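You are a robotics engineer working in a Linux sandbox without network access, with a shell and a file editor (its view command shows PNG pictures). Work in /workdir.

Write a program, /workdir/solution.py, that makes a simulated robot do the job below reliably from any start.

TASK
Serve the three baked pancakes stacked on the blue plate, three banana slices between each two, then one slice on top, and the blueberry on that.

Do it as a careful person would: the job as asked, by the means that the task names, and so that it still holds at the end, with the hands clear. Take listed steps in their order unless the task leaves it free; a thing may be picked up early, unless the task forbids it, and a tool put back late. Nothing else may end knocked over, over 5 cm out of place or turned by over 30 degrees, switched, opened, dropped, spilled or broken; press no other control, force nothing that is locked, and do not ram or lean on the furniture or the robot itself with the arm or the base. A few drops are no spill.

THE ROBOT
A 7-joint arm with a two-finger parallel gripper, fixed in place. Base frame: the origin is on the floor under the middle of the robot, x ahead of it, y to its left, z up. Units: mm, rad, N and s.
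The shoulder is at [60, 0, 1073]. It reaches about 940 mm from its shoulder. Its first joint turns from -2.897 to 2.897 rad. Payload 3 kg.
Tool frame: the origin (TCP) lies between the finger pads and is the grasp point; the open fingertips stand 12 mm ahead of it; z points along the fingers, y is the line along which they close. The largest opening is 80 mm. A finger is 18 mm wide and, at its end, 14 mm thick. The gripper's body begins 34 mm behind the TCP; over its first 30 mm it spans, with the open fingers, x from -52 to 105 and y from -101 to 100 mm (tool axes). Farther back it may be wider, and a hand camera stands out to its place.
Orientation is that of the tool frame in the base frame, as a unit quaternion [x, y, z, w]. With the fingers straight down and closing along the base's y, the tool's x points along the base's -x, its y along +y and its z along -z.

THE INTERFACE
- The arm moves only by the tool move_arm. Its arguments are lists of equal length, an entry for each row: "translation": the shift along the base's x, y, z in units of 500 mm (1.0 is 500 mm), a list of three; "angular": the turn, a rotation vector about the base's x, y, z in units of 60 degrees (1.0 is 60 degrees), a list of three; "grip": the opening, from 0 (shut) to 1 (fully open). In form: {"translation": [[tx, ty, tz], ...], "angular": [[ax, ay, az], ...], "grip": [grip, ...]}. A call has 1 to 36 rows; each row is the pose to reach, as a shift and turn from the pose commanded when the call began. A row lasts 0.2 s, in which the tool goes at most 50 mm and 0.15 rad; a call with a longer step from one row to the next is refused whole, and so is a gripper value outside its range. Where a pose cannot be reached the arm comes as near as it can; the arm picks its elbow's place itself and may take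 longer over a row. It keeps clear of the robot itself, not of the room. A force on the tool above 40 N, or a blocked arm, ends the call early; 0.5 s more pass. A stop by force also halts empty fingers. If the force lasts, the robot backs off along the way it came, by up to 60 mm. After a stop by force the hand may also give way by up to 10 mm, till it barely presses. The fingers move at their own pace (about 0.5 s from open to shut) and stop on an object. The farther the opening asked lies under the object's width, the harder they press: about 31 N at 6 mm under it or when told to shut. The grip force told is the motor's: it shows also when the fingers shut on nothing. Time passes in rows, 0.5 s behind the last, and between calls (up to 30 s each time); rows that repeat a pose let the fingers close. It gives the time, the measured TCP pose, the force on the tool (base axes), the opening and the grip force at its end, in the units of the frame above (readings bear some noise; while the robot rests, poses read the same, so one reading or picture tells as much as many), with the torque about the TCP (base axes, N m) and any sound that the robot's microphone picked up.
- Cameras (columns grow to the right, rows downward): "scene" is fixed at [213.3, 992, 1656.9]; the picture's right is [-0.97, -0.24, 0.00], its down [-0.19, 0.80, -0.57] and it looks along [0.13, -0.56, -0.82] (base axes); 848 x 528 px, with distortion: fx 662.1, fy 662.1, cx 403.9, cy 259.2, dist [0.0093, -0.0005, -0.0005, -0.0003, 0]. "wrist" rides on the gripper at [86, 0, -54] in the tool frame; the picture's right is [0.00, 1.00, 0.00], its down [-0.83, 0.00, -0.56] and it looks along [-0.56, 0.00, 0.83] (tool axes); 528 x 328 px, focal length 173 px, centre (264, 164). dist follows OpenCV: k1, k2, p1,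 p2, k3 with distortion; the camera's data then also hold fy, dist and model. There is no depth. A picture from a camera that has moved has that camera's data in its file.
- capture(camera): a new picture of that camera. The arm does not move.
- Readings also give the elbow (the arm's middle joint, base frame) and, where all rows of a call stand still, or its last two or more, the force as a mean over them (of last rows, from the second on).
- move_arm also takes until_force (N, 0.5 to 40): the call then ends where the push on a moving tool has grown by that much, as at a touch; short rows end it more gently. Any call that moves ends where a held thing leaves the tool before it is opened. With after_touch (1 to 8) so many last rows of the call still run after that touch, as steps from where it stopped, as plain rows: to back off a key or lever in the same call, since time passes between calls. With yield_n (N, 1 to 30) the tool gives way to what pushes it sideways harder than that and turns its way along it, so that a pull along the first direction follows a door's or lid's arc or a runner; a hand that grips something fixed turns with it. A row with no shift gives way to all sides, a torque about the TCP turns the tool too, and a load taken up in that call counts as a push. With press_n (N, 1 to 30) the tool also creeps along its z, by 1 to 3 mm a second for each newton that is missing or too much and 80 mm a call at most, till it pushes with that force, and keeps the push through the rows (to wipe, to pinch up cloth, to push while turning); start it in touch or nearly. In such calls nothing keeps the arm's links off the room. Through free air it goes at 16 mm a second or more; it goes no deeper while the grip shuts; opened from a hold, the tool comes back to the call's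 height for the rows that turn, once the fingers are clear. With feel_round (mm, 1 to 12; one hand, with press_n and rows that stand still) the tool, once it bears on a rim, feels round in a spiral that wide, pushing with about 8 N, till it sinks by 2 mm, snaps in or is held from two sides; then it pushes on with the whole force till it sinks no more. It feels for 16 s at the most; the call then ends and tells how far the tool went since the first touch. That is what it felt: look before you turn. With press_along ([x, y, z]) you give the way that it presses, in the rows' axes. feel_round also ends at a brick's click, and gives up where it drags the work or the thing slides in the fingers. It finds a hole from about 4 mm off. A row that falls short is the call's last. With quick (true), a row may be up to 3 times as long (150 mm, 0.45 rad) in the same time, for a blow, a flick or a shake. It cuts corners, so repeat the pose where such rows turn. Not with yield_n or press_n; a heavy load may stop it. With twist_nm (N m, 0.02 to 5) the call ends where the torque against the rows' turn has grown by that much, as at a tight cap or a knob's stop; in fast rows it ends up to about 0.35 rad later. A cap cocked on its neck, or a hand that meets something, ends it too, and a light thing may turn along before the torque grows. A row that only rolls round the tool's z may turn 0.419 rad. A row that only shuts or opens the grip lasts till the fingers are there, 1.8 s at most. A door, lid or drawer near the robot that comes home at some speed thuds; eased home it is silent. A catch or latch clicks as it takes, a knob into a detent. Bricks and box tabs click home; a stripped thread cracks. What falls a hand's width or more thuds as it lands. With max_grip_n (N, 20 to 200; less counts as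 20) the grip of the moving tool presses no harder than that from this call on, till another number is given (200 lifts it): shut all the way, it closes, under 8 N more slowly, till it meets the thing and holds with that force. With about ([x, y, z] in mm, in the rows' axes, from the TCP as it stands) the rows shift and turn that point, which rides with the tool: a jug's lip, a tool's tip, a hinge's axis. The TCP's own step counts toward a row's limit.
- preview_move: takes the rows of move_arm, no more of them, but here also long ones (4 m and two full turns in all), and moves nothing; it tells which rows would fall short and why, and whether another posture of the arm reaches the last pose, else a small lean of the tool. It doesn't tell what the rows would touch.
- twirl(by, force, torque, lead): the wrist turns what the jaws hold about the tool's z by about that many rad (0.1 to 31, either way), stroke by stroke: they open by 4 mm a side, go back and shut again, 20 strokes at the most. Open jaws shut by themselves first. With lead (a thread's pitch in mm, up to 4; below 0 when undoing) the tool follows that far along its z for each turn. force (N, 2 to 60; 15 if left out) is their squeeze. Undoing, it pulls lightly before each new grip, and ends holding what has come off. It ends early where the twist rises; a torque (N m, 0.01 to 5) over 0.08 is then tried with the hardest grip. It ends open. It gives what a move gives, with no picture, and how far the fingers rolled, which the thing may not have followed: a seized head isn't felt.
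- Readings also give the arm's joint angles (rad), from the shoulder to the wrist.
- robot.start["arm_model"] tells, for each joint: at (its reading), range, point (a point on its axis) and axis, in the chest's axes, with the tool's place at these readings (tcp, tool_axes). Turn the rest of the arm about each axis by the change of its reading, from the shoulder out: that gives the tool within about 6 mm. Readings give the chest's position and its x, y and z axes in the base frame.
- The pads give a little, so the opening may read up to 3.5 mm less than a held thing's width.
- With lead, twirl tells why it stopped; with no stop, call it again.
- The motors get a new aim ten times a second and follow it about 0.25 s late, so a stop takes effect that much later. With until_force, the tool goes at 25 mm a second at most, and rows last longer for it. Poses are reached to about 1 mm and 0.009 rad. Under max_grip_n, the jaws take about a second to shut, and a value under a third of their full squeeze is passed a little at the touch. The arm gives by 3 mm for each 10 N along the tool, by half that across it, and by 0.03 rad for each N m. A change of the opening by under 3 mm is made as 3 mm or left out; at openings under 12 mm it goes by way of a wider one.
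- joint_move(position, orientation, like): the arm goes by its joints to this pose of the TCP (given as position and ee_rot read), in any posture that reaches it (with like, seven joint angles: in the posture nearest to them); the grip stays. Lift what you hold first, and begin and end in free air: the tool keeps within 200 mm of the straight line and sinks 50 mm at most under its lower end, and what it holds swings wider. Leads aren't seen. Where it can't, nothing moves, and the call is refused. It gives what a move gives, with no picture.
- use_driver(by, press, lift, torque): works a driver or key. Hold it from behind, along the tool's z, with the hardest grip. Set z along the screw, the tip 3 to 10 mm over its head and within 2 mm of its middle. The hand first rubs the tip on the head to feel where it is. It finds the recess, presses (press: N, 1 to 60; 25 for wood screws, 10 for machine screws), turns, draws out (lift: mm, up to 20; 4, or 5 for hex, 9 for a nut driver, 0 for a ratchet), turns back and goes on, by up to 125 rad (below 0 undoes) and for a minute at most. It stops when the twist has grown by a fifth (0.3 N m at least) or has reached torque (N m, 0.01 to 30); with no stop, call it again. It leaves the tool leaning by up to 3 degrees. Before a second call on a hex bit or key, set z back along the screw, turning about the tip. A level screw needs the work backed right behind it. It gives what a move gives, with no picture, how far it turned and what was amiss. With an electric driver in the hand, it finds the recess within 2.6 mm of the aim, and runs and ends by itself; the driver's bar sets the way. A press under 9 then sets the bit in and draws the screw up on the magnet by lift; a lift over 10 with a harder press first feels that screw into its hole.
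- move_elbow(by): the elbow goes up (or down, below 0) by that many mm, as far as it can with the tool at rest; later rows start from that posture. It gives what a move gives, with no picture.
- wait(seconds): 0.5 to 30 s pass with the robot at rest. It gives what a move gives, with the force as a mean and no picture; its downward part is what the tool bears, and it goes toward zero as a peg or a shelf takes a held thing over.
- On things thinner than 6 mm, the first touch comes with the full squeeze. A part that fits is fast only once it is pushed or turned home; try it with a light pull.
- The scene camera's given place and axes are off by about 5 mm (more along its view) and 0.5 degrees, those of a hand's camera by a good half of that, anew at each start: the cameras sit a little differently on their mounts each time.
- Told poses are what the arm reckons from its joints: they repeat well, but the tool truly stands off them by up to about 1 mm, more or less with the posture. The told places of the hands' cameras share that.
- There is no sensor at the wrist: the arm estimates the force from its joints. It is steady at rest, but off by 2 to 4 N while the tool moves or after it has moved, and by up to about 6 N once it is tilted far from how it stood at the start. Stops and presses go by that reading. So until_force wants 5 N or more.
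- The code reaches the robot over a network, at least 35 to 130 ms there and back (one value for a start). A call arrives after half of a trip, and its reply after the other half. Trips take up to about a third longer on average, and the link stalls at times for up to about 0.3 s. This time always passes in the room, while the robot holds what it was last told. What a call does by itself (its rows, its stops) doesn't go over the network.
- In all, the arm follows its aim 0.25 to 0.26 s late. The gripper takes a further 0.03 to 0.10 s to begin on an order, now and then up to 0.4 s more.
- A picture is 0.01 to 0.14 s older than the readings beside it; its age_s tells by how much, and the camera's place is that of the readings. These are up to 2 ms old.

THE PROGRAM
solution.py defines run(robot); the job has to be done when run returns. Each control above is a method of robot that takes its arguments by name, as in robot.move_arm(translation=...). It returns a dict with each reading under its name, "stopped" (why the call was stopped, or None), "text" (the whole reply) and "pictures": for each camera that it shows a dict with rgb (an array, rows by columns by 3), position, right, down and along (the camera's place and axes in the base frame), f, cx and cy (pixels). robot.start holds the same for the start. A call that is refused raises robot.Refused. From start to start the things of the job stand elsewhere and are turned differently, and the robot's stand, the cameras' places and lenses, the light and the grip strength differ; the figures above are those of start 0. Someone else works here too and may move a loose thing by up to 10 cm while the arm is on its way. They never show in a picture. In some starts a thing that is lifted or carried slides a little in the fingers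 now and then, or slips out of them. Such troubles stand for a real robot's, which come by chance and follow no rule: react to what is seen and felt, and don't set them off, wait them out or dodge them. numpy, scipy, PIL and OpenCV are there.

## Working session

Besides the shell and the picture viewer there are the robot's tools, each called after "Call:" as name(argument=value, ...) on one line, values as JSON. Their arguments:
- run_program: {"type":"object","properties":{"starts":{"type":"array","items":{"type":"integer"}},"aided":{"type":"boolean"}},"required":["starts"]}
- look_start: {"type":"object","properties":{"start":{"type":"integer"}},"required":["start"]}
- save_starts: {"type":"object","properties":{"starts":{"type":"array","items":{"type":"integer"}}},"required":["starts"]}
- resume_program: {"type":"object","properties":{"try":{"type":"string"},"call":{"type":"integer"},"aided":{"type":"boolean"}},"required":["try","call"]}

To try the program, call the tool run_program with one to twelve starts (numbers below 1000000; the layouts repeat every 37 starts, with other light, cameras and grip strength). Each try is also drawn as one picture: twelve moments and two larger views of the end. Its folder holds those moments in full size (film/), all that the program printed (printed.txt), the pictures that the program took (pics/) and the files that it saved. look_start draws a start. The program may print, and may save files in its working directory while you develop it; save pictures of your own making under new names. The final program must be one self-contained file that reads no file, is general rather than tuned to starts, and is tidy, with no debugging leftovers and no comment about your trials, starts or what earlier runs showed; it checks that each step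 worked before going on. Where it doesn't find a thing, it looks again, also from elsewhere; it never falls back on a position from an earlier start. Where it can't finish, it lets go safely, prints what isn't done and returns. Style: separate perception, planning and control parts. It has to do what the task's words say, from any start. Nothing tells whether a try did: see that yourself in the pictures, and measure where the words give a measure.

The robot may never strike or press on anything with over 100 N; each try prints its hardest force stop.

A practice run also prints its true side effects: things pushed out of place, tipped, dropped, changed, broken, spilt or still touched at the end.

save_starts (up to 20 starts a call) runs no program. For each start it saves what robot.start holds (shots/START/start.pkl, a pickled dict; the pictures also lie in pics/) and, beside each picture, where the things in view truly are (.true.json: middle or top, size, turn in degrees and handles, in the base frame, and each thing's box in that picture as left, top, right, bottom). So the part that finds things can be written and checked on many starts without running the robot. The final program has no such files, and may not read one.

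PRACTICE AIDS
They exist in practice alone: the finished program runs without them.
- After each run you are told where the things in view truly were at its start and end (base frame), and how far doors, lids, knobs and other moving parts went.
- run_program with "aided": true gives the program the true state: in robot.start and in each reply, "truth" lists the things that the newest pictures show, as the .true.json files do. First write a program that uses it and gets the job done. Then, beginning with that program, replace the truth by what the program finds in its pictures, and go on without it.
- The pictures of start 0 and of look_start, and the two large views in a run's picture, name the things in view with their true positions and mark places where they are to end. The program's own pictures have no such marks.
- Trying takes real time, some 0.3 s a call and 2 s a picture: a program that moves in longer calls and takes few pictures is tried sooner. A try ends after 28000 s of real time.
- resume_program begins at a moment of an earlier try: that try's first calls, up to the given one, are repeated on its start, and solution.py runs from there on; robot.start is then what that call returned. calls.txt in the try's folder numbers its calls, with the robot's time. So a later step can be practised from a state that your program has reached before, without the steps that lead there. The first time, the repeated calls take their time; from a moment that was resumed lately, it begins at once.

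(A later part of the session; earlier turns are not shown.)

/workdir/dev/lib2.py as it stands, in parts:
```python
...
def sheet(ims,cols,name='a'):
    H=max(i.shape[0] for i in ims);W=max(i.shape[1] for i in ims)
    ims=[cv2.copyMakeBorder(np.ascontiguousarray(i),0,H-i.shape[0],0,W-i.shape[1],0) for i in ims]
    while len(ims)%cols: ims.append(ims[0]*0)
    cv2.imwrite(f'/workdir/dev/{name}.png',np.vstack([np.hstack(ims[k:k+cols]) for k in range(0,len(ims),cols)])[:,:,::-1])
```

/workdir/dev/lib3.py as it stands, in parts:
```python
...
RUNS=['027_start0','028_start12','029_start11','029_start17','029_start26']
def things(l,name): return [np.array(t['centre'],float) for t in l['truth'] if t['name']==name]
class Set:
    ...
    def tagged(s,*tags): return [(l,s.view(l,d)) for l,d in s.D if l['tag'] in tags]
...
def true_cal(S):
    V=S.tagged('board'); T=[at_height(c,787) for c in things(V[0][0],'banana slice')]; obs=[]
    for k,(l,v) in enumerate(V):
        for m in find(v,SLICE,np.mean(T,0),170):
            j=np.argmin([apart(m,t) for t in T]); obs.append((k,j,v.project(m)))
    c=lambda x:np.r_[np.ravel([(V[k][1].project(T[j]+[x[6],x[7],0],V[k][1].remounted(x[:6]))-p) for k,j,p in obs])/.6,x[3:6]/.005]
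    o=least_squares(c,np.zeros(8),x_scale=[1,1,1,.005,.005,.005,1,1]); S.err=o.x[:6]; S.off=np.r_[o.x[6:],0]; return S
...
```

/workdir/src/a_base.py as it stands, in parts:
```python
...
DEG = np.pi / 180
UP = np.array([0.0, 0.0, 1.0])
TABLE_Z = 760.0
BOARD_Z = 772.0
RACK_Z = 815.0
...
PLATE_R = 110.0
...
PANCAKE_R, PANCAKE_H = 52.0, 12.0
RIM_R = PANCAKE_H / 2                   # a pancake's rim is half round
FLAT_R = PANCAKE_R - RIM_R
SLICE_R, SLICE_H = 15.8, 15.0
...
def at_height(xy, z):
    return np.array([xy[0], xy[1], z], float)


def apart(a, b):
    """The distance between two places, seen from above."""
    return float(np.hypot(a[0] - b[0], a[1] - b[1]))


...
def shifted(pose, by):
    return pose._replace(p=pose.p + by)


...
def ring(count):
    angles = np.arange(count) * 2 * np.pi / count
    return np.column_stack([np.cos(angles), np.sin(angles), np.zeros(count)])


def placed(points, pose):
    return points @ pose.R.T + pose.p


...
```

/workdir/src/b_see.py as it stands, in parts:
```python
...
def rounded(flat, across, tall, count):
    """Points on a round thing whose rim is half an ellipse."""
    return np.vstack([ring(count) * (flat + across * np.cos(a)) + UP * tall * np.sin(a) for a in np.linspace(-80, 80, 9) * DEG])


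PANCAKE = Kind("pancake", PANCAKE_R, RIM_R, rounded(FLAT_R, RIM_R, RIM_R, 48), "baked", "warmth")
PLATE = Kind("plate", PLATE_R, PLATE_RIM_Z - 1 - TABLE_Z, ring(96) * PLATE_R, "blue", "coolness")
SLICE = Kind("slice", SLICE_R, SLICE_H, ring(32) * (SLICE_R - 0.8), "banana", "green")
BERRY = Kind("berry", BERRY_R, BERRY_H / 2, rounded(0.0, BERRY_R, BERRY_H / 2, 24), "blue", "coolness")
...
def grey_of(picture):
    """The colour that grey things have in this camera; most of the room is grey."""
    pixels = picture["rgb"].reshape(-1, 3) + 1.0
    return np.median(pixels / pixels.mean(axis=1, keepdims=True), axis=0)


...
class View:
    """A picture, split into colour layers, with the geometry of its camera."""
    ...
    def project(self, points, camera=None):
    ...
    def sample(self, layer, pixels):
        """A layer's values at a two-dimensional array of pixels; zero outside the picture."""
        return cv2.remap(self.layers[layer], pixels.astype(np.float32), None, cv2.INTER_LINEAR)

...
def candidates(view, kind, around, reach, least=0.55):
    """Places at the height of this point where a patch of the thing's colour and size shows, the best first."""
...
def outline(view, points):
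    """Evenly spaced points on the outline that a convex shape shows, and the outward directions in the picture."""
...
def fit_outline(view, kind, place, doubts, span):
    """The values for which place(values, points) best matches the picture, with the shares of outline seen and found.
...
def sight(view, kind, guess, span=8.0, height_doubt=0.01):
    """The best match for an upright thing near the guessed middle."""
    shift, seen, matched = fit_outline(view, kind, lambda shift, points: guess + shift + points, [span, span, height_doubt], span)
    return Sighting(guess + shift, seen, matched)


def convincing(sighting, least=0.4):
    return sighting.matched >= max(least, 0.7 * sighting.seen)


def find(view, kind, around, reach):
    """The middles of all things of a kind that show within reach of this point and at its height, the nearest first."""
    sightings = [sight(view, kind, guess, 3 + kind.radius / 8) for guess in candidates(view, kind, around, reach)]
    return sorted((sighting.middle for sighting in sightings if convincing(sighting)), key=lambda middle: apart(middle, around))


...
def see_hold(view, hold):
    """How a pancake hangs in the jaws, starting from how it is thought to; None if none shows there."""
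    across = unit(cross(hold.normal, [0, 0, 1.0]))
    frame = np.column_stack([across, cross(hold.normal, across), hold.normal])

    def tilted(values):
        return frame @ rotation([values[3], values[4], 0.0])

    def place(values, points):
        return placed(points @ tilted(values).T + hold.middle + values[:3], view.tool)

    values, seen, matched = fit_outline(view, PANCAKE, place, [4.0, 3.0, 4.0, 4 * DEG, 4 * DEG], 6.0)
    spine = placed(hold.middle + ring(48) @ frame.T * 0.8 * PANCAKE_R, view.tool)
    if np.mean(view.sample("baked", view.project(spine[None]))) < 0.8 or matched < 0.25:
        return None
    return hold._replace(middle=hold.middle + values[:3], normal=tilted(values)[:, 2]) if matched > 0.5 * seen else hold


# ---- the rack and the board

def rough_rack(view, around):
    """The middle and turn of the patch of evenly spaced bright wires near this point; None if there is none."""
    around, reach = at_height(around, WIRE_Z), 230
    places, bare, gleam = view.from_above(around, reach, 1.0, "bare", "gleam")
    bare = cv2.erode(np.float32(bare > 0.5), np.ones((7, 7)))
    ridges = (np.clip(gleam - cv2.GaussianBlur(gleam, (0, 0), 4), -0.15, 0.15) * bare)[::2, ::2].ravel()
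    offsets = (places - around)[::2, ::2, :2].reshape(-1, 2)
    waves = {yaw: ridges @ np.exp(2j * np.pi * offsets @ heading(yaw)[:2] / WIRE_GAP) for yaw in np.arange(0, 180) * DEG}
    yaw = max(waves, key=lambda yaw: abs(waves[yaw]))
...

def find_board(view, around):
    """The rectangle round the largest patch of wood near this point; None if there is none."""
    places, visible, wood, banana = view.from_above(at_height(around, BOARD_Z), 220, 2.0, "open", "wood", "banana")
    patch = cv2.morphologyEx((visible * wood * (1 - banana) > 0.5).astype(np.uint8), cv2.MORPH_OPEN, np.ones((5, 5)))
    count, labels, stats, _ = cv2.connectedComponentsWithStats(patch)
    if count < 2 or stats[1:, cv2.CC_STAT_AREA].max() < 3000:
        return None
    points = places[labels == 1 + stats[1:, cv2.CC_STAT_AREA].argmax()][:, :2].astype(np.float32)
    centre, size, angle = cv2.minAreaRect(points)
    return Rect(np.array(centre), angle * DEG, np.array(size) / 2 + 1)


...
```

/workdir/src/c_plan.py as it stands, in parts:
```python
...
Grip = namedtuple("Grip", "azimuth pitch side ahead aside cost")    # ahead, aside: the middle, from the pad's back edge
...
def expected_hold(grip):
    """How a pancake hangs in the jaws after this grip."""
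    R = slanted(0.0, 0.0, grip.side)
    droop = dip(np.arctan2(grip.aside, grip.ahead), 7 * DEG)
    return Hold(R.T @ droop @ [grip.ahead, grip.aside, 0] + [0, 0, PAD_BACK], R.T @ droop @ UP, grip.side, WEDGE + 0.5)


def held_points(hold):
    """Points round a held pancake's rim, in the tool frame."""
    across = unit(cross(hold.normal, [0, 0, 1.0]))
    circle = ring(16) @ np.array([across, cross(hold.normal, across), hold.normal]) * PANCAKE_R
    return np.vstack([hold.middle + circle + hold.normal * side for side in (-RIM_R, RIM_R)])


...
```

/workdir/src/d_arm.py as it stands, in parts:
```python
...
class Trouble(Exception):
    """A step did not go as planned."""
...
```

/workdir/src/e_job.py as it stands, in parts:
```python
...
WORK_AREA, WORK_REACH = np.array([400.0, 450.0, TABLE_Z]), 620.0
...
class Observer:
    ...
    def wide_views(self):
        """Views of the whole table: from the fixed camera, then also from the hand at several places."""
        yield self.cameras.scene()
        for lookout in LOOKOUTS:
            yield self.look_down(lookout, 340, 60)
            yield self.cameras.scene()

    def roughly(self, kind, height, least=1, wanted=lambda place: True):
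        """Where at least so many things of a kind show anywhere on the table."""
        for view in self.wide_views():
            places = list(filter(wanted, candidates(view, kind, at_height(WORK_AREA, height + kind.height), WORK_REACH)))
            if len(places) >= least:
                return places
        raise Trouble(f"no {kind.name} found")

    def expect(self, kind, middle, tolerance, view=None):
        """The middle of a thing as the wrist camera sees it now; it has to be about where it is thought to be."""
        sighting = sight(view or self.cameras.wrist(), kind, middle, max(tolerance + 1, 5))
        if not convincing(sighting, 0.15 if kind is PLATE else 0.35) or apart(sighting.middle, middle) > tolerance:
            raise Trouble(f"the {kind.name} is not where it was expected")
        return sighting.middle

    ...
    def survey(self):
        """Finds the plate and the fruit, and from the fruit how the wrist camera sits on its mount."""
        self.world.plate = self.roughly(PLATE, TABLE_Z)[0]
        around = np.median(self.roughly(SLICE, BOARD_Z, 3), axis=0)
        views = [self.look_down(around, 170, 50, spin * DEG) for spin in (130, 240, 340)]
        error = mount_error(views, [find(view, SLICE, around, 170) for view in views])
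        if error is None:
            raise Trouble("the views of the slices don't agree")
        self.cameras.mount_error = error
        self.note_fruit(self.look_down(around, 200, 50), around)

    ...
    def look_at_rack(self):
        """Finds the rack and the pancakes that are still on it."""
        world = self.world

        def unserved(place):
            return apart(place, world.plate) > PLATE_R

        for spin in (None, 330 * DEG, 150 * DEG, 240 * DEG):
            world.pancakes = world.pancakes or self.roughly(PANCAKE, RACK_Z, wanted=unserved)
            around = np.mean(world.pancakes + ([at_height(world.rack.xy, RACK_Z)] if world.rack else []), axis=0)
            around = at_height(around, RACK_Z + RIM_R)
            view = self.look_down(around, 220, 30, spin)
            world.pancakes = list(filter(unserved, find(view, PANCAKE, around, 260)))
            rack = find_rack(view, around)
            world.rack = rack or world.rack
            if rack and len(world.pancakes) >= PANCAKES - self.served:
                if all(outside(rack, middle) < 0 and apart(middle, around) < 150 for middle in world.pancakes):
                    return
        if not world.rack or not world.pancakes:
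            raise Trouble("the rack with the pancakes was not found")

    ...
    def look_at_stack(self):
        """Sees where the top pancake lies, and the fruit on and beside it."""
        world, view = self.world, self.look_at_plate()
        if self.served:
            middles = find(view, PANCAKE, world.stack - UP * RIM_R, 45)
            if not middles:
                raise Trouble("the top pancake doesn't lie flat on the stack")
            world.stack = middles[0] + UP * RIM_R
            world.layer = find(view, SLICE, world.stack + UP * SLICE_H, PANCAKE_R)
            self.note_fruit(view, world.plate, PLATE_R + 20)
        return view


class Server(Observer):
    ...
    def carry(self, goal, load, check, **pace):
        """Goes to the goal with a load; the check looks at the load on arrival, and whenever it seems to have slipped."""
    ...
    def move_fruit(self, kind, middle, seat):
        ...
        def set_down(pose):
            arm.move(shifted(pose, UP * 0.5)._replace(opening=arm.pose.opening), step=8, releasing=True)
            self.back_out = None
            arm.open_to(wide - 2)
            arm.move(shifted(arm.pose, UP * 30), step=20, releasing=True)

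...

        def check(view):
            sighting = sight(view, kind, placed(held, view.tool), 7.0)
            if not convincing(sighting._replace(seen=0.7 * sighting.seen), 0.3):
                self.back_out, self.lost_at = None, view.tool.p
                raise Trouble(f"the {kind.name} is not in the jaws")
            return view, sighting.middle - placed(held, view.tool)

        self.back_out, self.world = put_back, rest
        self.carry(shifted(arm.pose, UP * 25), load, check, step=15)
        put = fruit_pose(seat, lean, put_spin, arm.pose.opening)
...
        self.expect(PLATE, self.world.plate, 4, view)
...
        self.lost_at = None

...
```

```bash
        view, slid = self.carry(shifted(put, UP * 25), load, check, step=40)
        self.expect(PLATE, self.world.plate, 4, view)
        set_down(shifted(put, -slid * (np.linalg.norm(slid) > 2.5)))
        self.lost_at = None

    def free_seats(self):
        """The seats on the top pancake that still want a slice, and the slices on it that are on no seat."""
        world = self.world
        if self.seats is None and self.served == PANCAKES:
            self.seats = [np.zeros(3)]
        elif self.seats is None:
            self.seats = slice_seats(expected_hold(self.next_grip()), world)
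        seats = [world.stack + offset for offset in self.seats]
        return ([seat for seat in seats if all(apart(seat, top) > 7 for top in world.layer)],
                [top for top in world.layer if all(apart(seat, top) > 7 for seat in seats)])

    def next_grip(self):
        """How the next pancake is likely to be gripped."""
        try:
            return self.next_pancake()[1][0]._replace(ahead=36.0, aside=0.0)
        except Trouble:
            return Grip(0.0, 0.0, -1, 36.0, 0.0, 0.0)

    def serve_slice(self):
        seats, strays = self.free_seats()
        if strays:
            top, seat = min(product(strays, seats), key=lambda pair: apart(*pair))
        else:
            if not self.world.slices:
                self.search_fruit(SLICE)
            top, seat = min(self.world.slices, key=lambda top: apart(top, self.world.plate)), seats[0]
        self.move_fruit(SLICE, top, seat)

    def serve_berry(self):
        if self.world.berry is None:
            self.search_fruit(BERRY)
        self.move_fruit(BERRY, self.world.berry, self.world.layer[0])
        self.world.berry = self.world.layer[0] + UP * BERRY.height

    def look_at_stack(self):
        view = super().look_at_stack()
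        world = self.world
        if self.served == PANCAKES:
            berries = find(view, BERRY, world.stack + UP * (SLICE_H + BERRY.height), PANCAKE_R)
            if berries and not world.layer:
                sighting = sight(view, SLICE, at_height(berries[0], world.stack[2] + SLICE_H))
                world.layer = [sighting.middle] if convincing(sighting) else []
            self.crowned = bool(berries and world.layer and apart(berries[0], world.layer[0]) < 7)
            if berries:
                world.berry = berries[0] if self.crowned else find(view, BERRY, berries[0] - UP * SLICE_H, 15)[0]
            elif world.berry is not None and not self.off_stack(world.berry):
                world.berry = None

    # ---- the whole

    def next_step(self):
        """What is to be done next; None when all is done."""
        if self.served and self.free_seats()[0]:
            return self.serve_slice
        if self.served < PANCAKES:
            return self.serve_pancake
        return None if self.crowned else self.serve_berry

    def free_hand(self):
        """Puts back what the hand holds and lifts it clear."""
        back_out, self.back_out = self.back_out, None
        try:
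            if back_out:
                back_out()
            self.arm.move(shifted(self.arm.pose, UP * 45), step=20, releasing=True)
        except (Trouble, self.arm.robot.Refused) as trouble:
            print(f"While backing out: {trouble}.")

    def work(self):
        """Whether the stack is complete at the end."""
        troubles, surveyed = 0, False
        while troubles < MOST_TROUBLES:
            try:
                if not surveyed:
                    self.survey()
                    surveyed = True
                if self.lost_at is not None:
                    place, self.lost_at = self.lost_at, None
                    self.look_for_fruit(place)
                self.look_at_stack()
                step = self.next_step()
                if step is None:
                    return True
                step()
            except (Trouble, self.arm.robot.Refused) as trouble:
                troubles += 1
                print(f"At {self.arm.reading['time_s']:.0f} s: {trouble}. Looking again.")
                self.free_hand()
        return False


def run(robot):
    server = Server(robot)
    if server.work():
        print("Done: three pancakes, three slices between each two, and a slice and the berry on top.")
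    else:
        print(f"Not done: {server.served} of {PANCAKES} pancakes are on the plate, "
              f"with {len(server.world.layer)} slices on the top one and no berry on them.")
E
cat > dev/spy.py <<'E'

import pickle as _pk
np.set_printoptions(precision=1,suppress=True,linewidth=170)
_LOG=[]; _S={}
def _truth(name): return [t for t in _S.get('T',[]) if t['name']==name]
def _near(name,p):
    L=_truth(name)
    if not L: return np.full(3,np.nan),None
    t=min(L,key=lambda t:np.linalg.norm(np.array(t['centre'])-p)); return np.array(t['centre'],float),t.get('tilt')
def _picture(self,camera):
    import sys
    o=self.arm.robot.capture(camera=camera); T=o.get('truth',[]); _S['T']=T if isinstance(T,list) else T['things']
    f=sys._getframe(2); names=[]
    while f and len(names)<4: names.append(f.f_code.co_name); f=f.f_back
    s=_S['server']
    _LOG.append(dict(tag='/'.join(names),cam=camera,truth=_S['T'],pose=tuple(self.arm.measured()),q=self.arm.reading['joint angles'],t=self.arm.reading['time_s'],err=self.mount_error,served=s.served,
        world={k:(tuple(v) if isinstance(v,Rect) else v) for k,v in vars(s.world).items()}))
    _pk.dump(_LOG,open('log.pkl','wb'))
    return o['pictures'][camera]
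Cameras.picture=_picture
_init=Server.__init__
def _init2(self,robot): _S['server']=self; _init(self,robot)
Server.__init__=_init2
_reach=Arm.reaches
def _reach2(self,poses):
    picks=np.unique(np.linspace(0,len(poses)-1,36).round().astype(int))
    try: r=self.robot.preview_move(**self.arguments([poses[k] for k in picks]))
    except self.robot.Refused as e: _note('refused',e); return False
    if 'would fall short' in r: _note('short',len(picks),str(r['would fall short'])[:260])
    return 'would fall short' not in r
Arm.reaches=_reach2
def _note(*a):
    print(*a,file=open('notes.txt','a'))
_take=Server.take_pancake
def _take2(self,m,g):
    _note('t%d'%self.arm.reading['time_s'],'grip p%.0f D%.0f a%.0f/%.0f gap%.1f'%(g.pitch/DEG,wrap(g.azimuth-bearing(m))/DEG,g.ahead,g.aside,finger_gap(m,g,self.world.rack,False)),'err',m-_near('baked pancake',m)[0])
    h=_take(self,m,g); p=self.arm.measured(); _note('   held',h.middle,'true',p.R.T@(_near('baked pancake',p.p+p.R@h.middle)[0]-p.p),'w',p.opening); return h
Server.take_pancake=_take2
_laying=laying
def laying(h,az,w):
    p=_laying(h,az,w); _S['lay']=(h,az,next_seat(w),p); return p
_stack=Server.look_at_stack
def _stack2(self):
    _stack(self)
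    if self.served>_S.get('served',0):
        _S['served']=self.served; h,az,seat,p=_S['lay']; c,t=_near('baked pancake',seat+UP*6); Rz=rotation(-UP*az)
        _note('   LAID',self.served,'D%.0f pitch %.0f'%(wrap(az-bearing(seat))/DEG,np.arcsin(-p.touch.R[2,2])/DEG),'hold',h.middle,'seen',Rz@(self.world.stack-UP*12-seat),'true',Rz@(c-UP*6-seat),t)
Server.look_at_stack=_stack2
_survey=Server.survey
def _survey2(self):
    _survey(self); e=self.cameras.mount_error; w=self.world
    _note('mount',e[:3],e[3:]/DEG,'slices',len(w.slices),'berry',w.berry is not None,'err',np.mean([s-_near('banana slice',s)[0] for s in w.slices],0)[:2])
Server.survey=_survey2
E
cat > dev/mk.sh <<'E'
#!/bin/sh
cd /workdir; cat src/a_base.py src/b_see.py src/c_plan.py src/d_arm.py src/e_job.py "$@" > solution.py; python -m pyflakes solution.py 2>/dev/null || python -c "import ast;ast.parse(open('/workdir/solution.py').read())"
E
sh dev/mk.sh dev/spy.py
sed -i "s/exec(src('a_base.py','b_see.py','c_plan.py'))/exec(src('a_base.py','b_see.py','c_plan.py','d_arm.py','e_job.py'))/" dev/lib3.py
python - <<'E'
import sys; sys.path.insert(0,'/workdir/dev')
from lib3 import *
import time
for s in range(27):
    d=pickle.load(open(f'shots/{s}/start.pkl','rb'))['pictures']['scene']; T=json.load(open(f'shots/{s}/pics/000_scene.true.json'))['things']; v=View(d,grey_of(d)); out=[]; t=time.time()
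    for kind,name,z in((PLATE,'blue plate',760),(PANCAKE,'baked pancake',815),(SLICE,'banana slice',772),(BERRY,'blueberry',772)):
        C=candidates(v,kind,at_height(WORK_AREA,z+kind.height),WORK_REACH); P=things(dict(truth=T),name)
        e=[min([apart(c,p) for p in P]+[999]) for c in C]
        out.append('%s %d/%d f%d e%d'%(name[-5:],sum(x<30 for x in e),len(P),sum(x>=30 for x in e),max([x for x in e if x<30]+[0])))
    print(s,' | '.join(out),'%.1fs'%(time.time()-t))
for r in RUNS:
    S=true_cal(Set(r)); out=[]
    for k,(l,v) in enumerate(S.tagged('layer','final')):
        c=max(things(l,'baked pancake'),key=lambda c:-apart(c,v.position)//30*1000+c[2])
        out.append((len(find(v,PLATE,at_height(c,779),130)),len(find(v,PANCAKE,c,45)),len(find(v,SLICE,c+UP*21,52)),len(find(v,BERRY,c+UP*27.5,52)),len(find_loose(v,SLICE,c,130,lambda p:775)),len(find_loose(v,BERRY,c,130,lambda p:775))))
    print(r,out)
E
```

```text
0 plate 1/1 f0 e3 | ncake 3/3 f0 e9 | slice 7/7 f0 e12 | berry 1/1 f0 e11 1.0s
1 plate 1/1 f0 e5 | ncake 3/3 f0 e9 | slice 7/7 f1 e14 | berry 1/1 f0 e9 0.9s
2 plate 1/1 f0 e9 | ncake 3/3 f0 e8 | slice 7/7 f2 e7 | berry 1/1 f0 e3 1.0s
3 plate 1/1 f0 e1 | ncake 2/3 f0 e14 | slice 7/7 f2 e13 | berry 1/1 f0 e8 0.9s
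4 plate 1/1 f0 e14 | ncake 2/3 f0 e21 | slice 7/7 f5 e17 | berry 1/1 f0 e20 1.1s
5 plate 1/1 f0 e16 | ncake 3/3 f0 e12 | slice 7/7 f2 e24 | berry 1/1 f0 e19 0.9s
6 plate 1/1 f0 e6 | ncake 3/3 f0 e4 | slice 7/7 f1 e18 | berry 1/1 f0 e6 1.0s
7 plate 1/1 f0 e16 | ncake 3/3 f0 e15 | slice 10/7 f3 e25 | berry 1/1 f0 e21 1.0s
8 plate 1/1 f0 e17 | ncake 3/3 f0 e19 | slice 7/7 f7 e10 | berry 1/1 f0 e12 1.2s
9 plate 1/1 f0 e8 | ncake 3/3 f0 e6 | slice 13/7 f3 e26 | berry 1/1 f0 e2 1.1s
10 plate 1/1 f0 e8 | ncake 3/3 f0 e10 | slice 7/7 f4 e5 | berry 1/1 f0 e3 1.1s
11 plate 1/1 f0 e13 | ncake 3/3 f0 e16 | slice 7/7 f4 e10 | berry 1/1 f0 e8 1.0s
12 plate 1/1 f0 e12 | ncake 3/3 f0 e21 | slice 0/7 f10 e0 | berry 1/1 f0 e24 1.1s
13 plate 1/1 f0 e8 | ncake 3/3 f0 e10 | slice 7/7 f6 e26 | berry 1/1 f0 e10 1.0s
14 plate 1/1 f0 e22 | ncake 3/3 f0 e25 | slice 7/7 f3 e24 | berry 1/1 f0 e20 1.1s
15 plate 1/1 f0 e18 | ncake 3/3 f0 e12 | slice 7/7 f4 e8 | berry 1/1 f0 e11 1.0s
16 plate 1/1 f0 e8 | ncake 3/3 f0 e7 | slice 7/7 f1 e6 | berry 1/1 f0 e5 0.9s
17 plate 1/1 f0 e14 | ncake 3/3 f0 e9 | slice 7/7 f6 e7 | berry 1/1 f0 e5 1.0s
18 plate 1/1 f0 e4 | ncake 3/3 f0 e12 | slice 14/7 f2 e27 | berry 1/1 f0 e5 1.2s
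19 plate 1/1 f0 e15 | ncake 3/3 f0 e10 | slice 7/7 f1 e7 | berry 1/1 f0 e16 0.9s
20 plate 1/1 f0 e14 | ncake 3/3 f0 e25 | slice 7/7 f7 e3 | berry 1/1 f0 e9 1.2s
21 plate 1/1 f0 e8 | ncake 3/3 f0 e6 | slice 7/7 f1 e8 | berry 1/1 f0 e3 0.9s
22 plate 1/1 f0 e14 | ncake 3/3 f0 e13 | slice 7/7 f2 e15 | berry 1/1 f0 e15 0.9s
23 plate 1/1 f0 e8 | ncake 3/3 f0 e16 | slice 7/7 f7 e19 | berry 1/1 f0 e8 1.1s
24 plate 1/1 f0 e9 | ncake 3/3 f0 e17 | slice 7/7 f5 e20 | berry 1/1 f0 e11 1.1s
25 plate 1/1 f0 e9 | ncake 3/3 f0 e15 | slice 7/7 f3 e8 | berry 1/1 f0 e6 0.9s
26 plate 1/1 f0 e11 | ncake 3/3 f0 e12 | slice 7/7 f3 e2 | berry 1/1 f0 e3 1.0s
027_start0 [(1, 1, 3, 0, 3, 0), (1, 1, 3, 0, 0, 0), (1, 1, 0, 1, 0, 0)]
028_start12 [(1, 1, 3, 0, 3, 0), (1, 0, 3, 0, 0, 0), (1, 1, 0, 1, 0, 0)]
029_start11 [(1, 1, 3, 0, 3, 0), (1, 1, 3, 0, 0, 0), (1, 1, 0, 1, 0, 0)]
029_start17 [(1, 1, 3, 0, 3, 0), (1, 1, 3, 0, 0, 0), (1, 1, 0, 1, 0, 0)]
029_start26 [(1, 1, 3, 0, 3, 0), (1, 1, 3, 0, 0, 0), (1, 1, 0, 1, 0, 0)]
```

```bash
cd /workdir; cat > dev/ed.py <<'E'
class Ed:
    def __init__(s,f): s.f='/workdir/src/'+f; s.c=open(s.f).read()
    def __enter__(s): return s
    def __exit__(s,t,*a):
        if t is None: open(s.f,'w').write(s.c)
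    def sub(s,a,b):
        assert s.c.count(a)>=1,a
        s.c=s.c.replace(a,b)
    def cut(s,a,b,new=''):
        i=s.c.index(a); j=s.c.index(b,i) if b else len(s.c); s.c=s.c[:i]+new+s.c[j:]
E
python - <<'E'
import sys; sys.path.insert(0,'/workdir/dev')
from ed import Ed
with Ed('b_see.py') as e:
    e.sub('def find_board(view, around):','def find_board(view, around, reach=220):')
    e.sub('BOARD_Z), 220, 2.0,','BOARD_Z), reach, 2.0,')
    e.sub('''def convincing(sighting, least=0.4):
    return sighting.matched >= max(least, 0.7 * sighting.seen)


def find(view, kind, around, reach):''','''def convincing(sighting, least=0.35, share=0.65):
    """Whether at least so much of the whole outline was found, and this share of the part in view."""
    return sighting.matched >= max(least, share * sighting.seen)


def find(view, kind, around, reach, share=0.65):''')
    e.sub('''    return sorted((sighting.middle for sighting in sightings if convincing(sighting)), key=lambda middle: apart(middle, around))''',
    '''    middles = [sighting.middle for sighting in sightings if convincing(sighting, share=share)]
    return sorted(middles, key=lambda middle: apart(middle, around))''')
with Ed('e_job.py') as e:
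    e.cut('    def roughly(self','    def expect','''    def roughly(self, name, spot):
        """What spot(view) gives in the first view of the whole table that shows the thing."""
        for view in self.wide_views():
            found = spot(view)
            if found:
                return found
        raise Trouble(f"no {name} found")

    def rough_plate(self):
        return self.roughly("plate", lambda view: candidates(view, PLATE, WORK_AREA + UP * PLATE.height, WORK_REACH))[0]

''')
    e.sub('self.roughly(PLATE, TABLE_Z)[0]','self.rough_plate()')
    e.sub('''        around = np.median(self.roughly(SLICE, BOARD_Z, 3), axis=0)
''','''        self.world.board = self.roughly("board", lambda view: find_board(view, WORK_AREA, WORK_REACH))
        around = at_height(self.world.board.xy, BOARD_Z + SLICE_H)
''')
    e.sub('''        def unserved(place):
            return apart(place, world.plate) > PLATE_R

''','''        def unserved(places):
            return [place for place in places if apart(place, world.plate) > PLATE_R]

        def anywhere(view):
            return unserved(candidates(view, PANCAKE, at_height(WORK_AREA, RACK_Z + RIM_R), WORK_REACH))

''')
    e.sub('self.roughly(PANCAKE, RACK_Z, wanted=unserved)','self.roughly("pancake", anywhere)')
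    e.sub('list(filter(unserved, find(view, PANCAKE, around, 260)))','unserved(find(view, PANCAKE, around, 260))')
    e.sub('find(view, PANCAKE, world.stack - UP * RIM_R, 45)','find(view, PANCAKE, world.stack - UP * RIM_R, 45, share=0.45)')
    e.sub('convincing(sighting._replace(seen=0.7 * sighting.seen), 0.3)','convincing(sighting, share=0.5)')
E
python - <<'E'
import sys; sys.path.insert(0,'/workdir/dev')
from lib3 import *
out=[]
for s in range(27):
    d=pickle.load(open(f'shots/{s}/start.pkl','rb'))['pictures']['scene']; T=json.load(open(f'shots/{s}/pics/000_scene.true.json'))['things']; v=View(d,grey_of(d))
    B=find_board(v,WORK_AREA,WORK_REACH); c=np.mean(things(dict(truth=T),'banana slice')+things(dict(truth=T),'blueberry'),0)
    out.append('%d:%s'%(s,'None' if B is None else '%d(%dx%d)'%(apart(B.xy,c),*B.half)))
print(*out)
S=true_cal(Set('028_start12')); l,v=S.tagged('layer')[1]; c=max(things(l,'baked pancake'),key=lambda c:-apart(c,v.position)//30*1000+c[2])
C=candidates(v,PANCAKE,c,45); print(c,C,[sight(v,PANCAKE,g,9.5) for g in C])
for r in RUNS:
    S=true_cal(Set(r)); out=[]
    for l,v in S.tagged('held banana slice','held blueberry'):
        kind,name,dz=(SLICE,'banana slice',7.5) if 'banana' in l['tag'] else (BERRY,'blueberry',0)
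        t=min(things(l,name),key=lambda t:np.linalg.norm(t-v.tool.p))+UP*dz+S.off; s=sight(v,kind,t,7)
        out.append('%.1f(%d/%d)'%(apart(s.middle,t),s.matched*100,s.seen*100))
    print(*out); out=[]
    for l,v in S.tagged('tipped','held','above'):
        p=v.tool; c=min(things(l,'baked pancake'),key=lambda c:np.linalg.norm(c-p.p)); c=p.R.T@(c+S.off-p.p); side=int(np.sign(p.R[2,1]))
        H=expected_hold(Grip(0,0,side,38 if abs(c[0])<20 else 28,side*c[0],0)); h=see_hold(v,H)
        out.append(l['tag'][0]+('None' if h is None else 'same' if h is H else '%.1f'%(h.middle-c)[2]))
    print('  hold',*out)
sheet([v.rgb for l,v in Set('028_start12').tagged('layer','final')]+[pickle.load(open(f'shots/12/start.pkl','rb'))['pictures']['scene']['rgb'][:328,:528]],2)
E
```

```text
0:16(111x103) 1:22(114x102) 2:13(112x101) 3:19(111x101) 4:24(113x101) 5:18(109x102) 6:19(112x102) 7:18(114x107) 8:5(112x101) 9:11(110x106) 10:12(112x101) 11:7(110x101) 12:39(109x102) 13:25(110x105) 14:21(110x100) 15:4(112x101) 16:1(109x102) 17:2(110x100) 18:18(112x103) 19:14(111x106) 20:8(111x103) 21:15(112x100) 22:9(114x105) 23:18(110x101) 24:19(114x101) 25:15(114x102) 26:7(112x101)
[528. 556. 799.] [array([528. , 552.3, 799. ])] [Sighting(middle=array([529. , 555.2, 799. ]), seen=np.float64(1.0), matched=np.float64(0.6598639455782312))]
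2.3(54/65) 1.7(50/66) 1.0(56/70) 0.1(50/67) 1.2(55/71) 1.8(65/68) 1.7(57/68) 0.8(52/67) 1.7(54/69) 0.3(59/67) 1.5(52/74) 0.1(62/71) 1.7(40/68) 1.6(47/69) 0.5(47/55) 1.3(42/57)
  hold t-0.5 h-1.8 a-1.2 t1.0 h0.4 a1.0 t1.8 h1.7 a1.9
1.0(53/69) 2.1(52/70) 0.9(50/69) 0.7(52/69) 1.1(64/69) 1.3(50/69) 0.5(53/67) 0.5(40/69) 1.2(55/73) 1.3(57/69) 1.2(61/69) 1.4(50/67) 0.9(63/71) 1.8(53/71) 0.9(34/53) 3.2(60/60)
  hold t0.6 h0.0 a0.0 tNone hNone aNone tNone h-3.5 a-4.4
0.4(60/69) 0.8(60/69) 2.4(69/69) 2.0(64/69) 1.1(65/69) 0.5(69/69) 1.9(72/72) 0.9(66/71) 0.5(67/67) 0.6(67/69) 1.0(70/72) 0.6(66/73) 2.0(72/70) 0.4(63/69) 0.3(44/52) 1.0(33/55)
  hold t1.6 h1.4 a2.0 t-1.2 h-1.0 a-0.7 t0.5 h0.3 a-0.6
0.5(58/67) 1.1(50/69) 0.7(65/67) 0.8(61/70) 1.4(67/69) 2.1(47/70) 0.8(60/71) 0.8(67/71) 0.9(60/67) 1.1(61/70) 0.4(61/68) 0.4(64/69) 1.2(58/68) 0.9(58/67) 0.8(47/52) 0.7(44/58)
  hold t1.1 h1.0 aNone t0.4 h0.7 a0.3 t2.0 h1.4 a1.6
3.7(24/66) 2.6(46/67) 2.1(35/68) 1.6(50/67) 11.4(34/65) 2.1(64/71) 1.0(57/67) 0.6(56/70) 0.9(56/68) 1.2(60/68) 1.7(67/74) 0.8(62/71) 1.2(64/71) 2.1(70/69) 0.4(45/54) 0.7(45/57)
  hold t1.6 h0.6 aNone t-0.5 h-0.0 a0.3 t0.3 h-0.4 a0.3
```

View /workdir/dev/a.png

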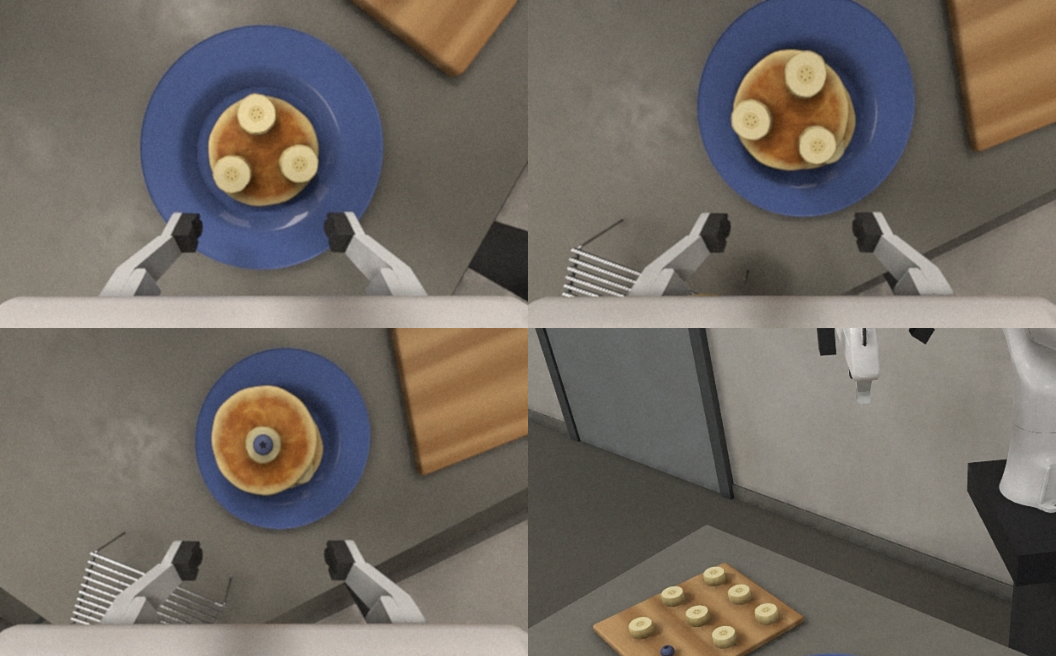

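```bash
cd /workdir; python - <<'E'
import sys; sys.path.insert(0,'/workdir/dev')
from lib3 import *
ims=[]
for r,tag,k in (('029_start17','above',0),('029_start26','above',0),('027_start0','above',0),('028_start12','held',1),('028_start12','above',1),('029_start17','above',1)):
    S=true_cal(Set(r)); l,v=S.tagged(tag)[k]
    p=v.tool; c=min(things(l,'baked pancake'),key=lambda c:np.linalg.norm(c-p.p)); c=p.R.T@(c+S.off-p.p); side=int(np.sign(p.R[2,1]))
    H=expected_hold(Grip(0,0,side,38 if abs(c[0])<20 else 28,side*c[0],0))
    im=v.rgb.copy(); pts,_=outline(v,placed(held_points(H),p))
    for x,y in v.project(pts)[::2]: cv2.circle(im,(int(x),int(y)),0,(255,0,0))
    b=np.dstack([v.layers['baked']*255,v.layers['banana']*255,v.layers['open']*80]).astype(np.uint8)
    ims.append(np.hstack([im[:,140:390],b[:,140:390]]))
sheet(ims,3)
E
```

```text
(no output)
```

View /workdir/dev/a.png

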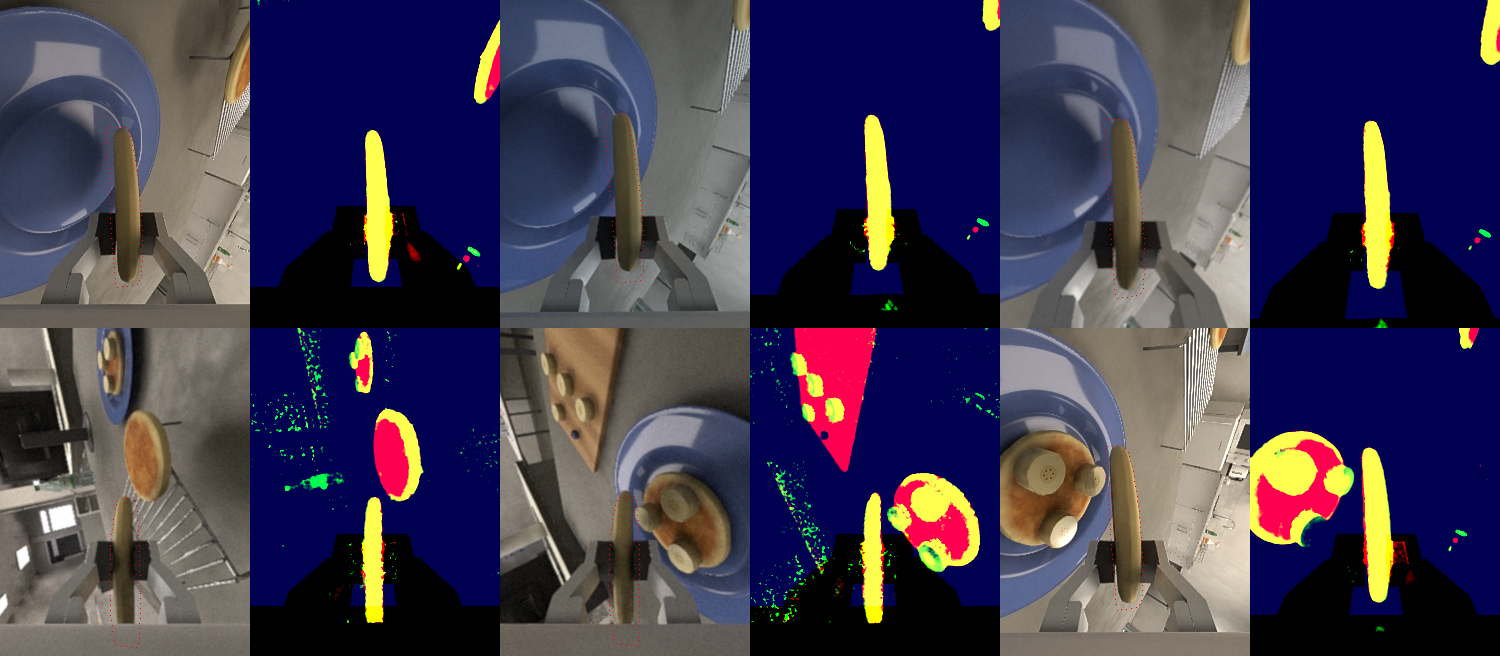

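```bash
cd /workdir; python - <<'E'
import sys; sys.path.insert(0,'/workdir/dev')
from ed import Ed
with Ed('b_see.py') as e:
    e.sub("rounded(FLAT_R, RIM_R, RIM_R, 48)","rounded(FLAT_R, RIM_R, RIM_R - 0.8, 48)")
    e.cut("    values, seen, matched = fit_outline(view, PANCAKE, place","# ---- the rack and the board",'''    values, seen, matched = fit_outline(view, PANCAKE, place, [4.0, 3.0, 4.0, 4 * DEG, 4 * DEG], 6.0)
    if matched < max(0.2, 0.4 * seen) or share_of(view, "banana", place(values, ring(48) * 0.7 * PANCAKE_R)) < 0.75:
        return None
    return hold._replace(middle=hold.middle + values[:3], normal=tilted(values)[:, 2])


def share_of(view, colour, points):
    """How much of this colour shows at these points."""
    return float(np.mean(view.sample(colour, view.project(points[None]))))


def shows_at(view, kind, middle):
    """Whether a piece of fruit shows by its colour with its middle about here."""
    return share_of(view, kind.colour, middle + ring(12) * 0.4 * kind.radius) > 0.5


''')
with Ed('e_job.py') as e:
    e.cut("        def check(view):","        self.back_out, self.world = put_back, rest",'''        def check(view):
            if not any(shows_at(view, kind, placed(held, view.tool) - UP * sunk) for sunk in (1, 6)):
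                self.back_out, self.lost_at = None, view.tool.p
                raise Trouble(f"the {kind.name} is not in the jaws")
            return view

''')
    e.sub('''        view, slid = self.carry(shifted(put, UP * 25), load, check, step=40)
        self.expect(PLATE, self.world.plate, 4, view)
        set_down(shifted(put, -slid * (np.linalg.norm(slid) > 2.5)))
''','''        self.expect(PLATE, self.world.plate, 4, self.carry(shifted(put, UP * 25), load, check, step=40))
        set_down(put)
''')
E
python - <<'E'
import sys; sys.path.insert(0,'/workdir/dev')
from lib3 import *
E=[]
for r in RUNS:
    S=true_cal(Set(r)); out=[]
    for l,v in S.tagged('held banana slice','held blueberry','put banana slice','put blueberry'):
        kind,name,dz=(SLICE,'banana slice',7.5) if 'banana' in l['tag'] else (BERRY,'blueberry',0)
        t=min(things(l,name),key=lambda t:np.linalg.norm(t-v.tool.p))+UP*dz+S.off
        if l['tag'][0]=='p': t=t+UP*25
        out.append(l['tag'][0]+'%d'%(9.9*max(share_of(v,kind.colour,t-UP*k+ring(12)*.4*kind.radius) for k in(1,6))))
    print(*out); out=[]
    for l,v in S.tagged('tipped','held','above'):
        p=v.tool; c=min(things(l,'baked pancake'),key=lambda c:np.linalg.norm(c-p.p)); c=p.R.T@(c+S.off-p.p); side=int(np.sign(p.R[2,1]))
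        H=expected_hold(Grip(0,0,side,38 if abs(c[0])<20 else 28,side*c[0],0)); h=see_hold(v,H)
        out.append(l['tag'][0]+('None' if h is None else '%.1f'%(h.middle-c)[2]))
        if h is not None and abs(c[0])<20 and l['tag']!='tipped': E.append(np.r_[(h.middle-c)*[1,side,1],np.arcsin(h.normal[2])/DEG])
    print('  hold',*out)
print(np.mean(E,0),np.std(E,0))
S=true_cal(Set('029_start9')); l,v=S.tagged('held')[0]; print(see_hold(v,expected_hold(Grip(0,0,1,38,-6,0)))); l,v=S.tagged('tipped')[0]; print(see_hold(v,expected_hold(Grip(0,0,1,38,-6,0))))
E
sh dev/mk.sh dev/spy.py
```

```text
h9 h9 p3 h9 h9 p3 h9 h9 p1 h9 h9 p1 h9 h9 p4 h9 h9 p0 h9 h9 p4 h9 h9 p1
  hold t-0.5 h-1.8 a-1.6 t-7.8 h0.3 a0.8 t-7.7 h1.3 a-6.4
h9 h9 p1 h9 h9 p3 h9 h9 p1 h9 h9 p2 h9 h9 p4 h9 h9 p1 h9 h9 p5 h9 h9 p3
  hold t1.0 h-7.9 a-6.8 tNone h-3.8 a-7.3 t-0.2 h-3.6 aNone
h9 h9 p2 h9 h9 p4 h9 h9 p0 h9 h9 p3 h9 h9 p2 h9 h9 p0 h9 h9 p4 h9 h9 p1
  hold t-8.5 h-7.2 a-6.4 t-1.4 h-1.2 a-0.9 t0.2 h0.1 a-1.4
h9 h9 p2 h9 h9 p1 h9 h9 p2 h9 h9 p3 h9 h9 p2 h9 h9 p2 h9 h9 p7 h9 h9 p1
  hold t0.8 h0.7 a0.7 t0.2 h0.4 a0.0 t1.5 h0.8 a1.3
h9 h9 p1 h9 h9 p2 h9 h9 p1 h9 h9 p2 h9 h9 p6 h9 h9 p0 h9 h9 p4 h9 h9 p1
  hold t0.7 h0.3 a1.1 t-0.7 h-0.2 a0.0 t-0.1 h-0.7 a0.0
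[-0.  -0.4 -1.3  5.7] [1.1 1.2 2.9 0.9]
None
Hold(middle=array([-3.1, -7.2, 32.4]), normal=array([-0.1,  1. ,  0.1]), side=1, opening=13.0)
```

```bash
cd /workdir; python - <<'E'
import sys; sys.path.insert(0,'/workdir/dev')
import lib3
from lib3 import *
C=[]
for r in RUNS:
    S=true_cal(Set(r))
    for l,v in S.tagged('tipped','held','above'):
        p=v.tool; c=min(things(l,'baked pancake'),key=lambda c:np.linalg.norm(c-p.p)); c=p.R.T@(c+S.off-p.p); side=int(np.sign(p.R[2,1]))
        if abs(c[0])<20: C.append((v,c,side,l['tag']))
for tall in (5.2,5.6,6.0,6.4):
  lib3.PANCAKE=PANCAKE._replace(shape=rounded(FLAT_R,RIM_R,tall,48))
  for dz in (0,-5,5):
    E=[]
    for v,c,side,tag in C:
        H=expected_hold(Grip(0,0,side,c[2]+3.5+dz,side*c[0],0)); h=see_hold(v,H)
        E.append([np.nan]*3 if h is None else (h.middle-c)*[1,side,1])
    E=np.array(E); print(tall,dz,'none',np.isnan(E[:,0]).sum(),'median',np.nanmedian(E,0),'bad',(abs(E[:,2])>3).sum(),len(E))
E
```

```text
5.2 0 none 0 median [-0.9 -0.7  0.4] bad 1 39
5.2 -5 none 0 median [-0.2 -1.  -0.3] bad 12 39
5.2 5 none 0 median [-1.  -0.7  0.6] bad 1 39
5.6 0 none 0 median [-1.2 -0.6  0.5] bad 0 39
5.6 -5 none 0 median [-0.6 -0.5  0.1] bad 4 39
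5.6 5 none 0 median [-1.3 -0.6  0.8] bad 0 39
6.0 0 none 0 median [-1.1 -0.3  0.6] bad 0 39
6.0 -5 none 0 median [-0.9 -0.2  0.3] bad 0 39
6.0 5 none 0 median [-1.2 -0.4  1. ] bad 1 39
6.4 0 none 0 median [-1.  -0.1  0.6] bad 0 39
6.4 -5 none 0 median [-0.9 -0.   0.4] bad 0 39
6.4 5 none 0 median [-1.2 -0.1  1. ] bad 1 39
```

```bash
cd /workdir; sed -i 's/rounded(FLAT_R, RIM_R, RIM_R - 0.8, 48)/rounded(FLAT_R, RIM_R, RIM_R, 48)/' src/b_see.py; sh dev/mk.sh dev/spy.py
```

```text
(no output)
```

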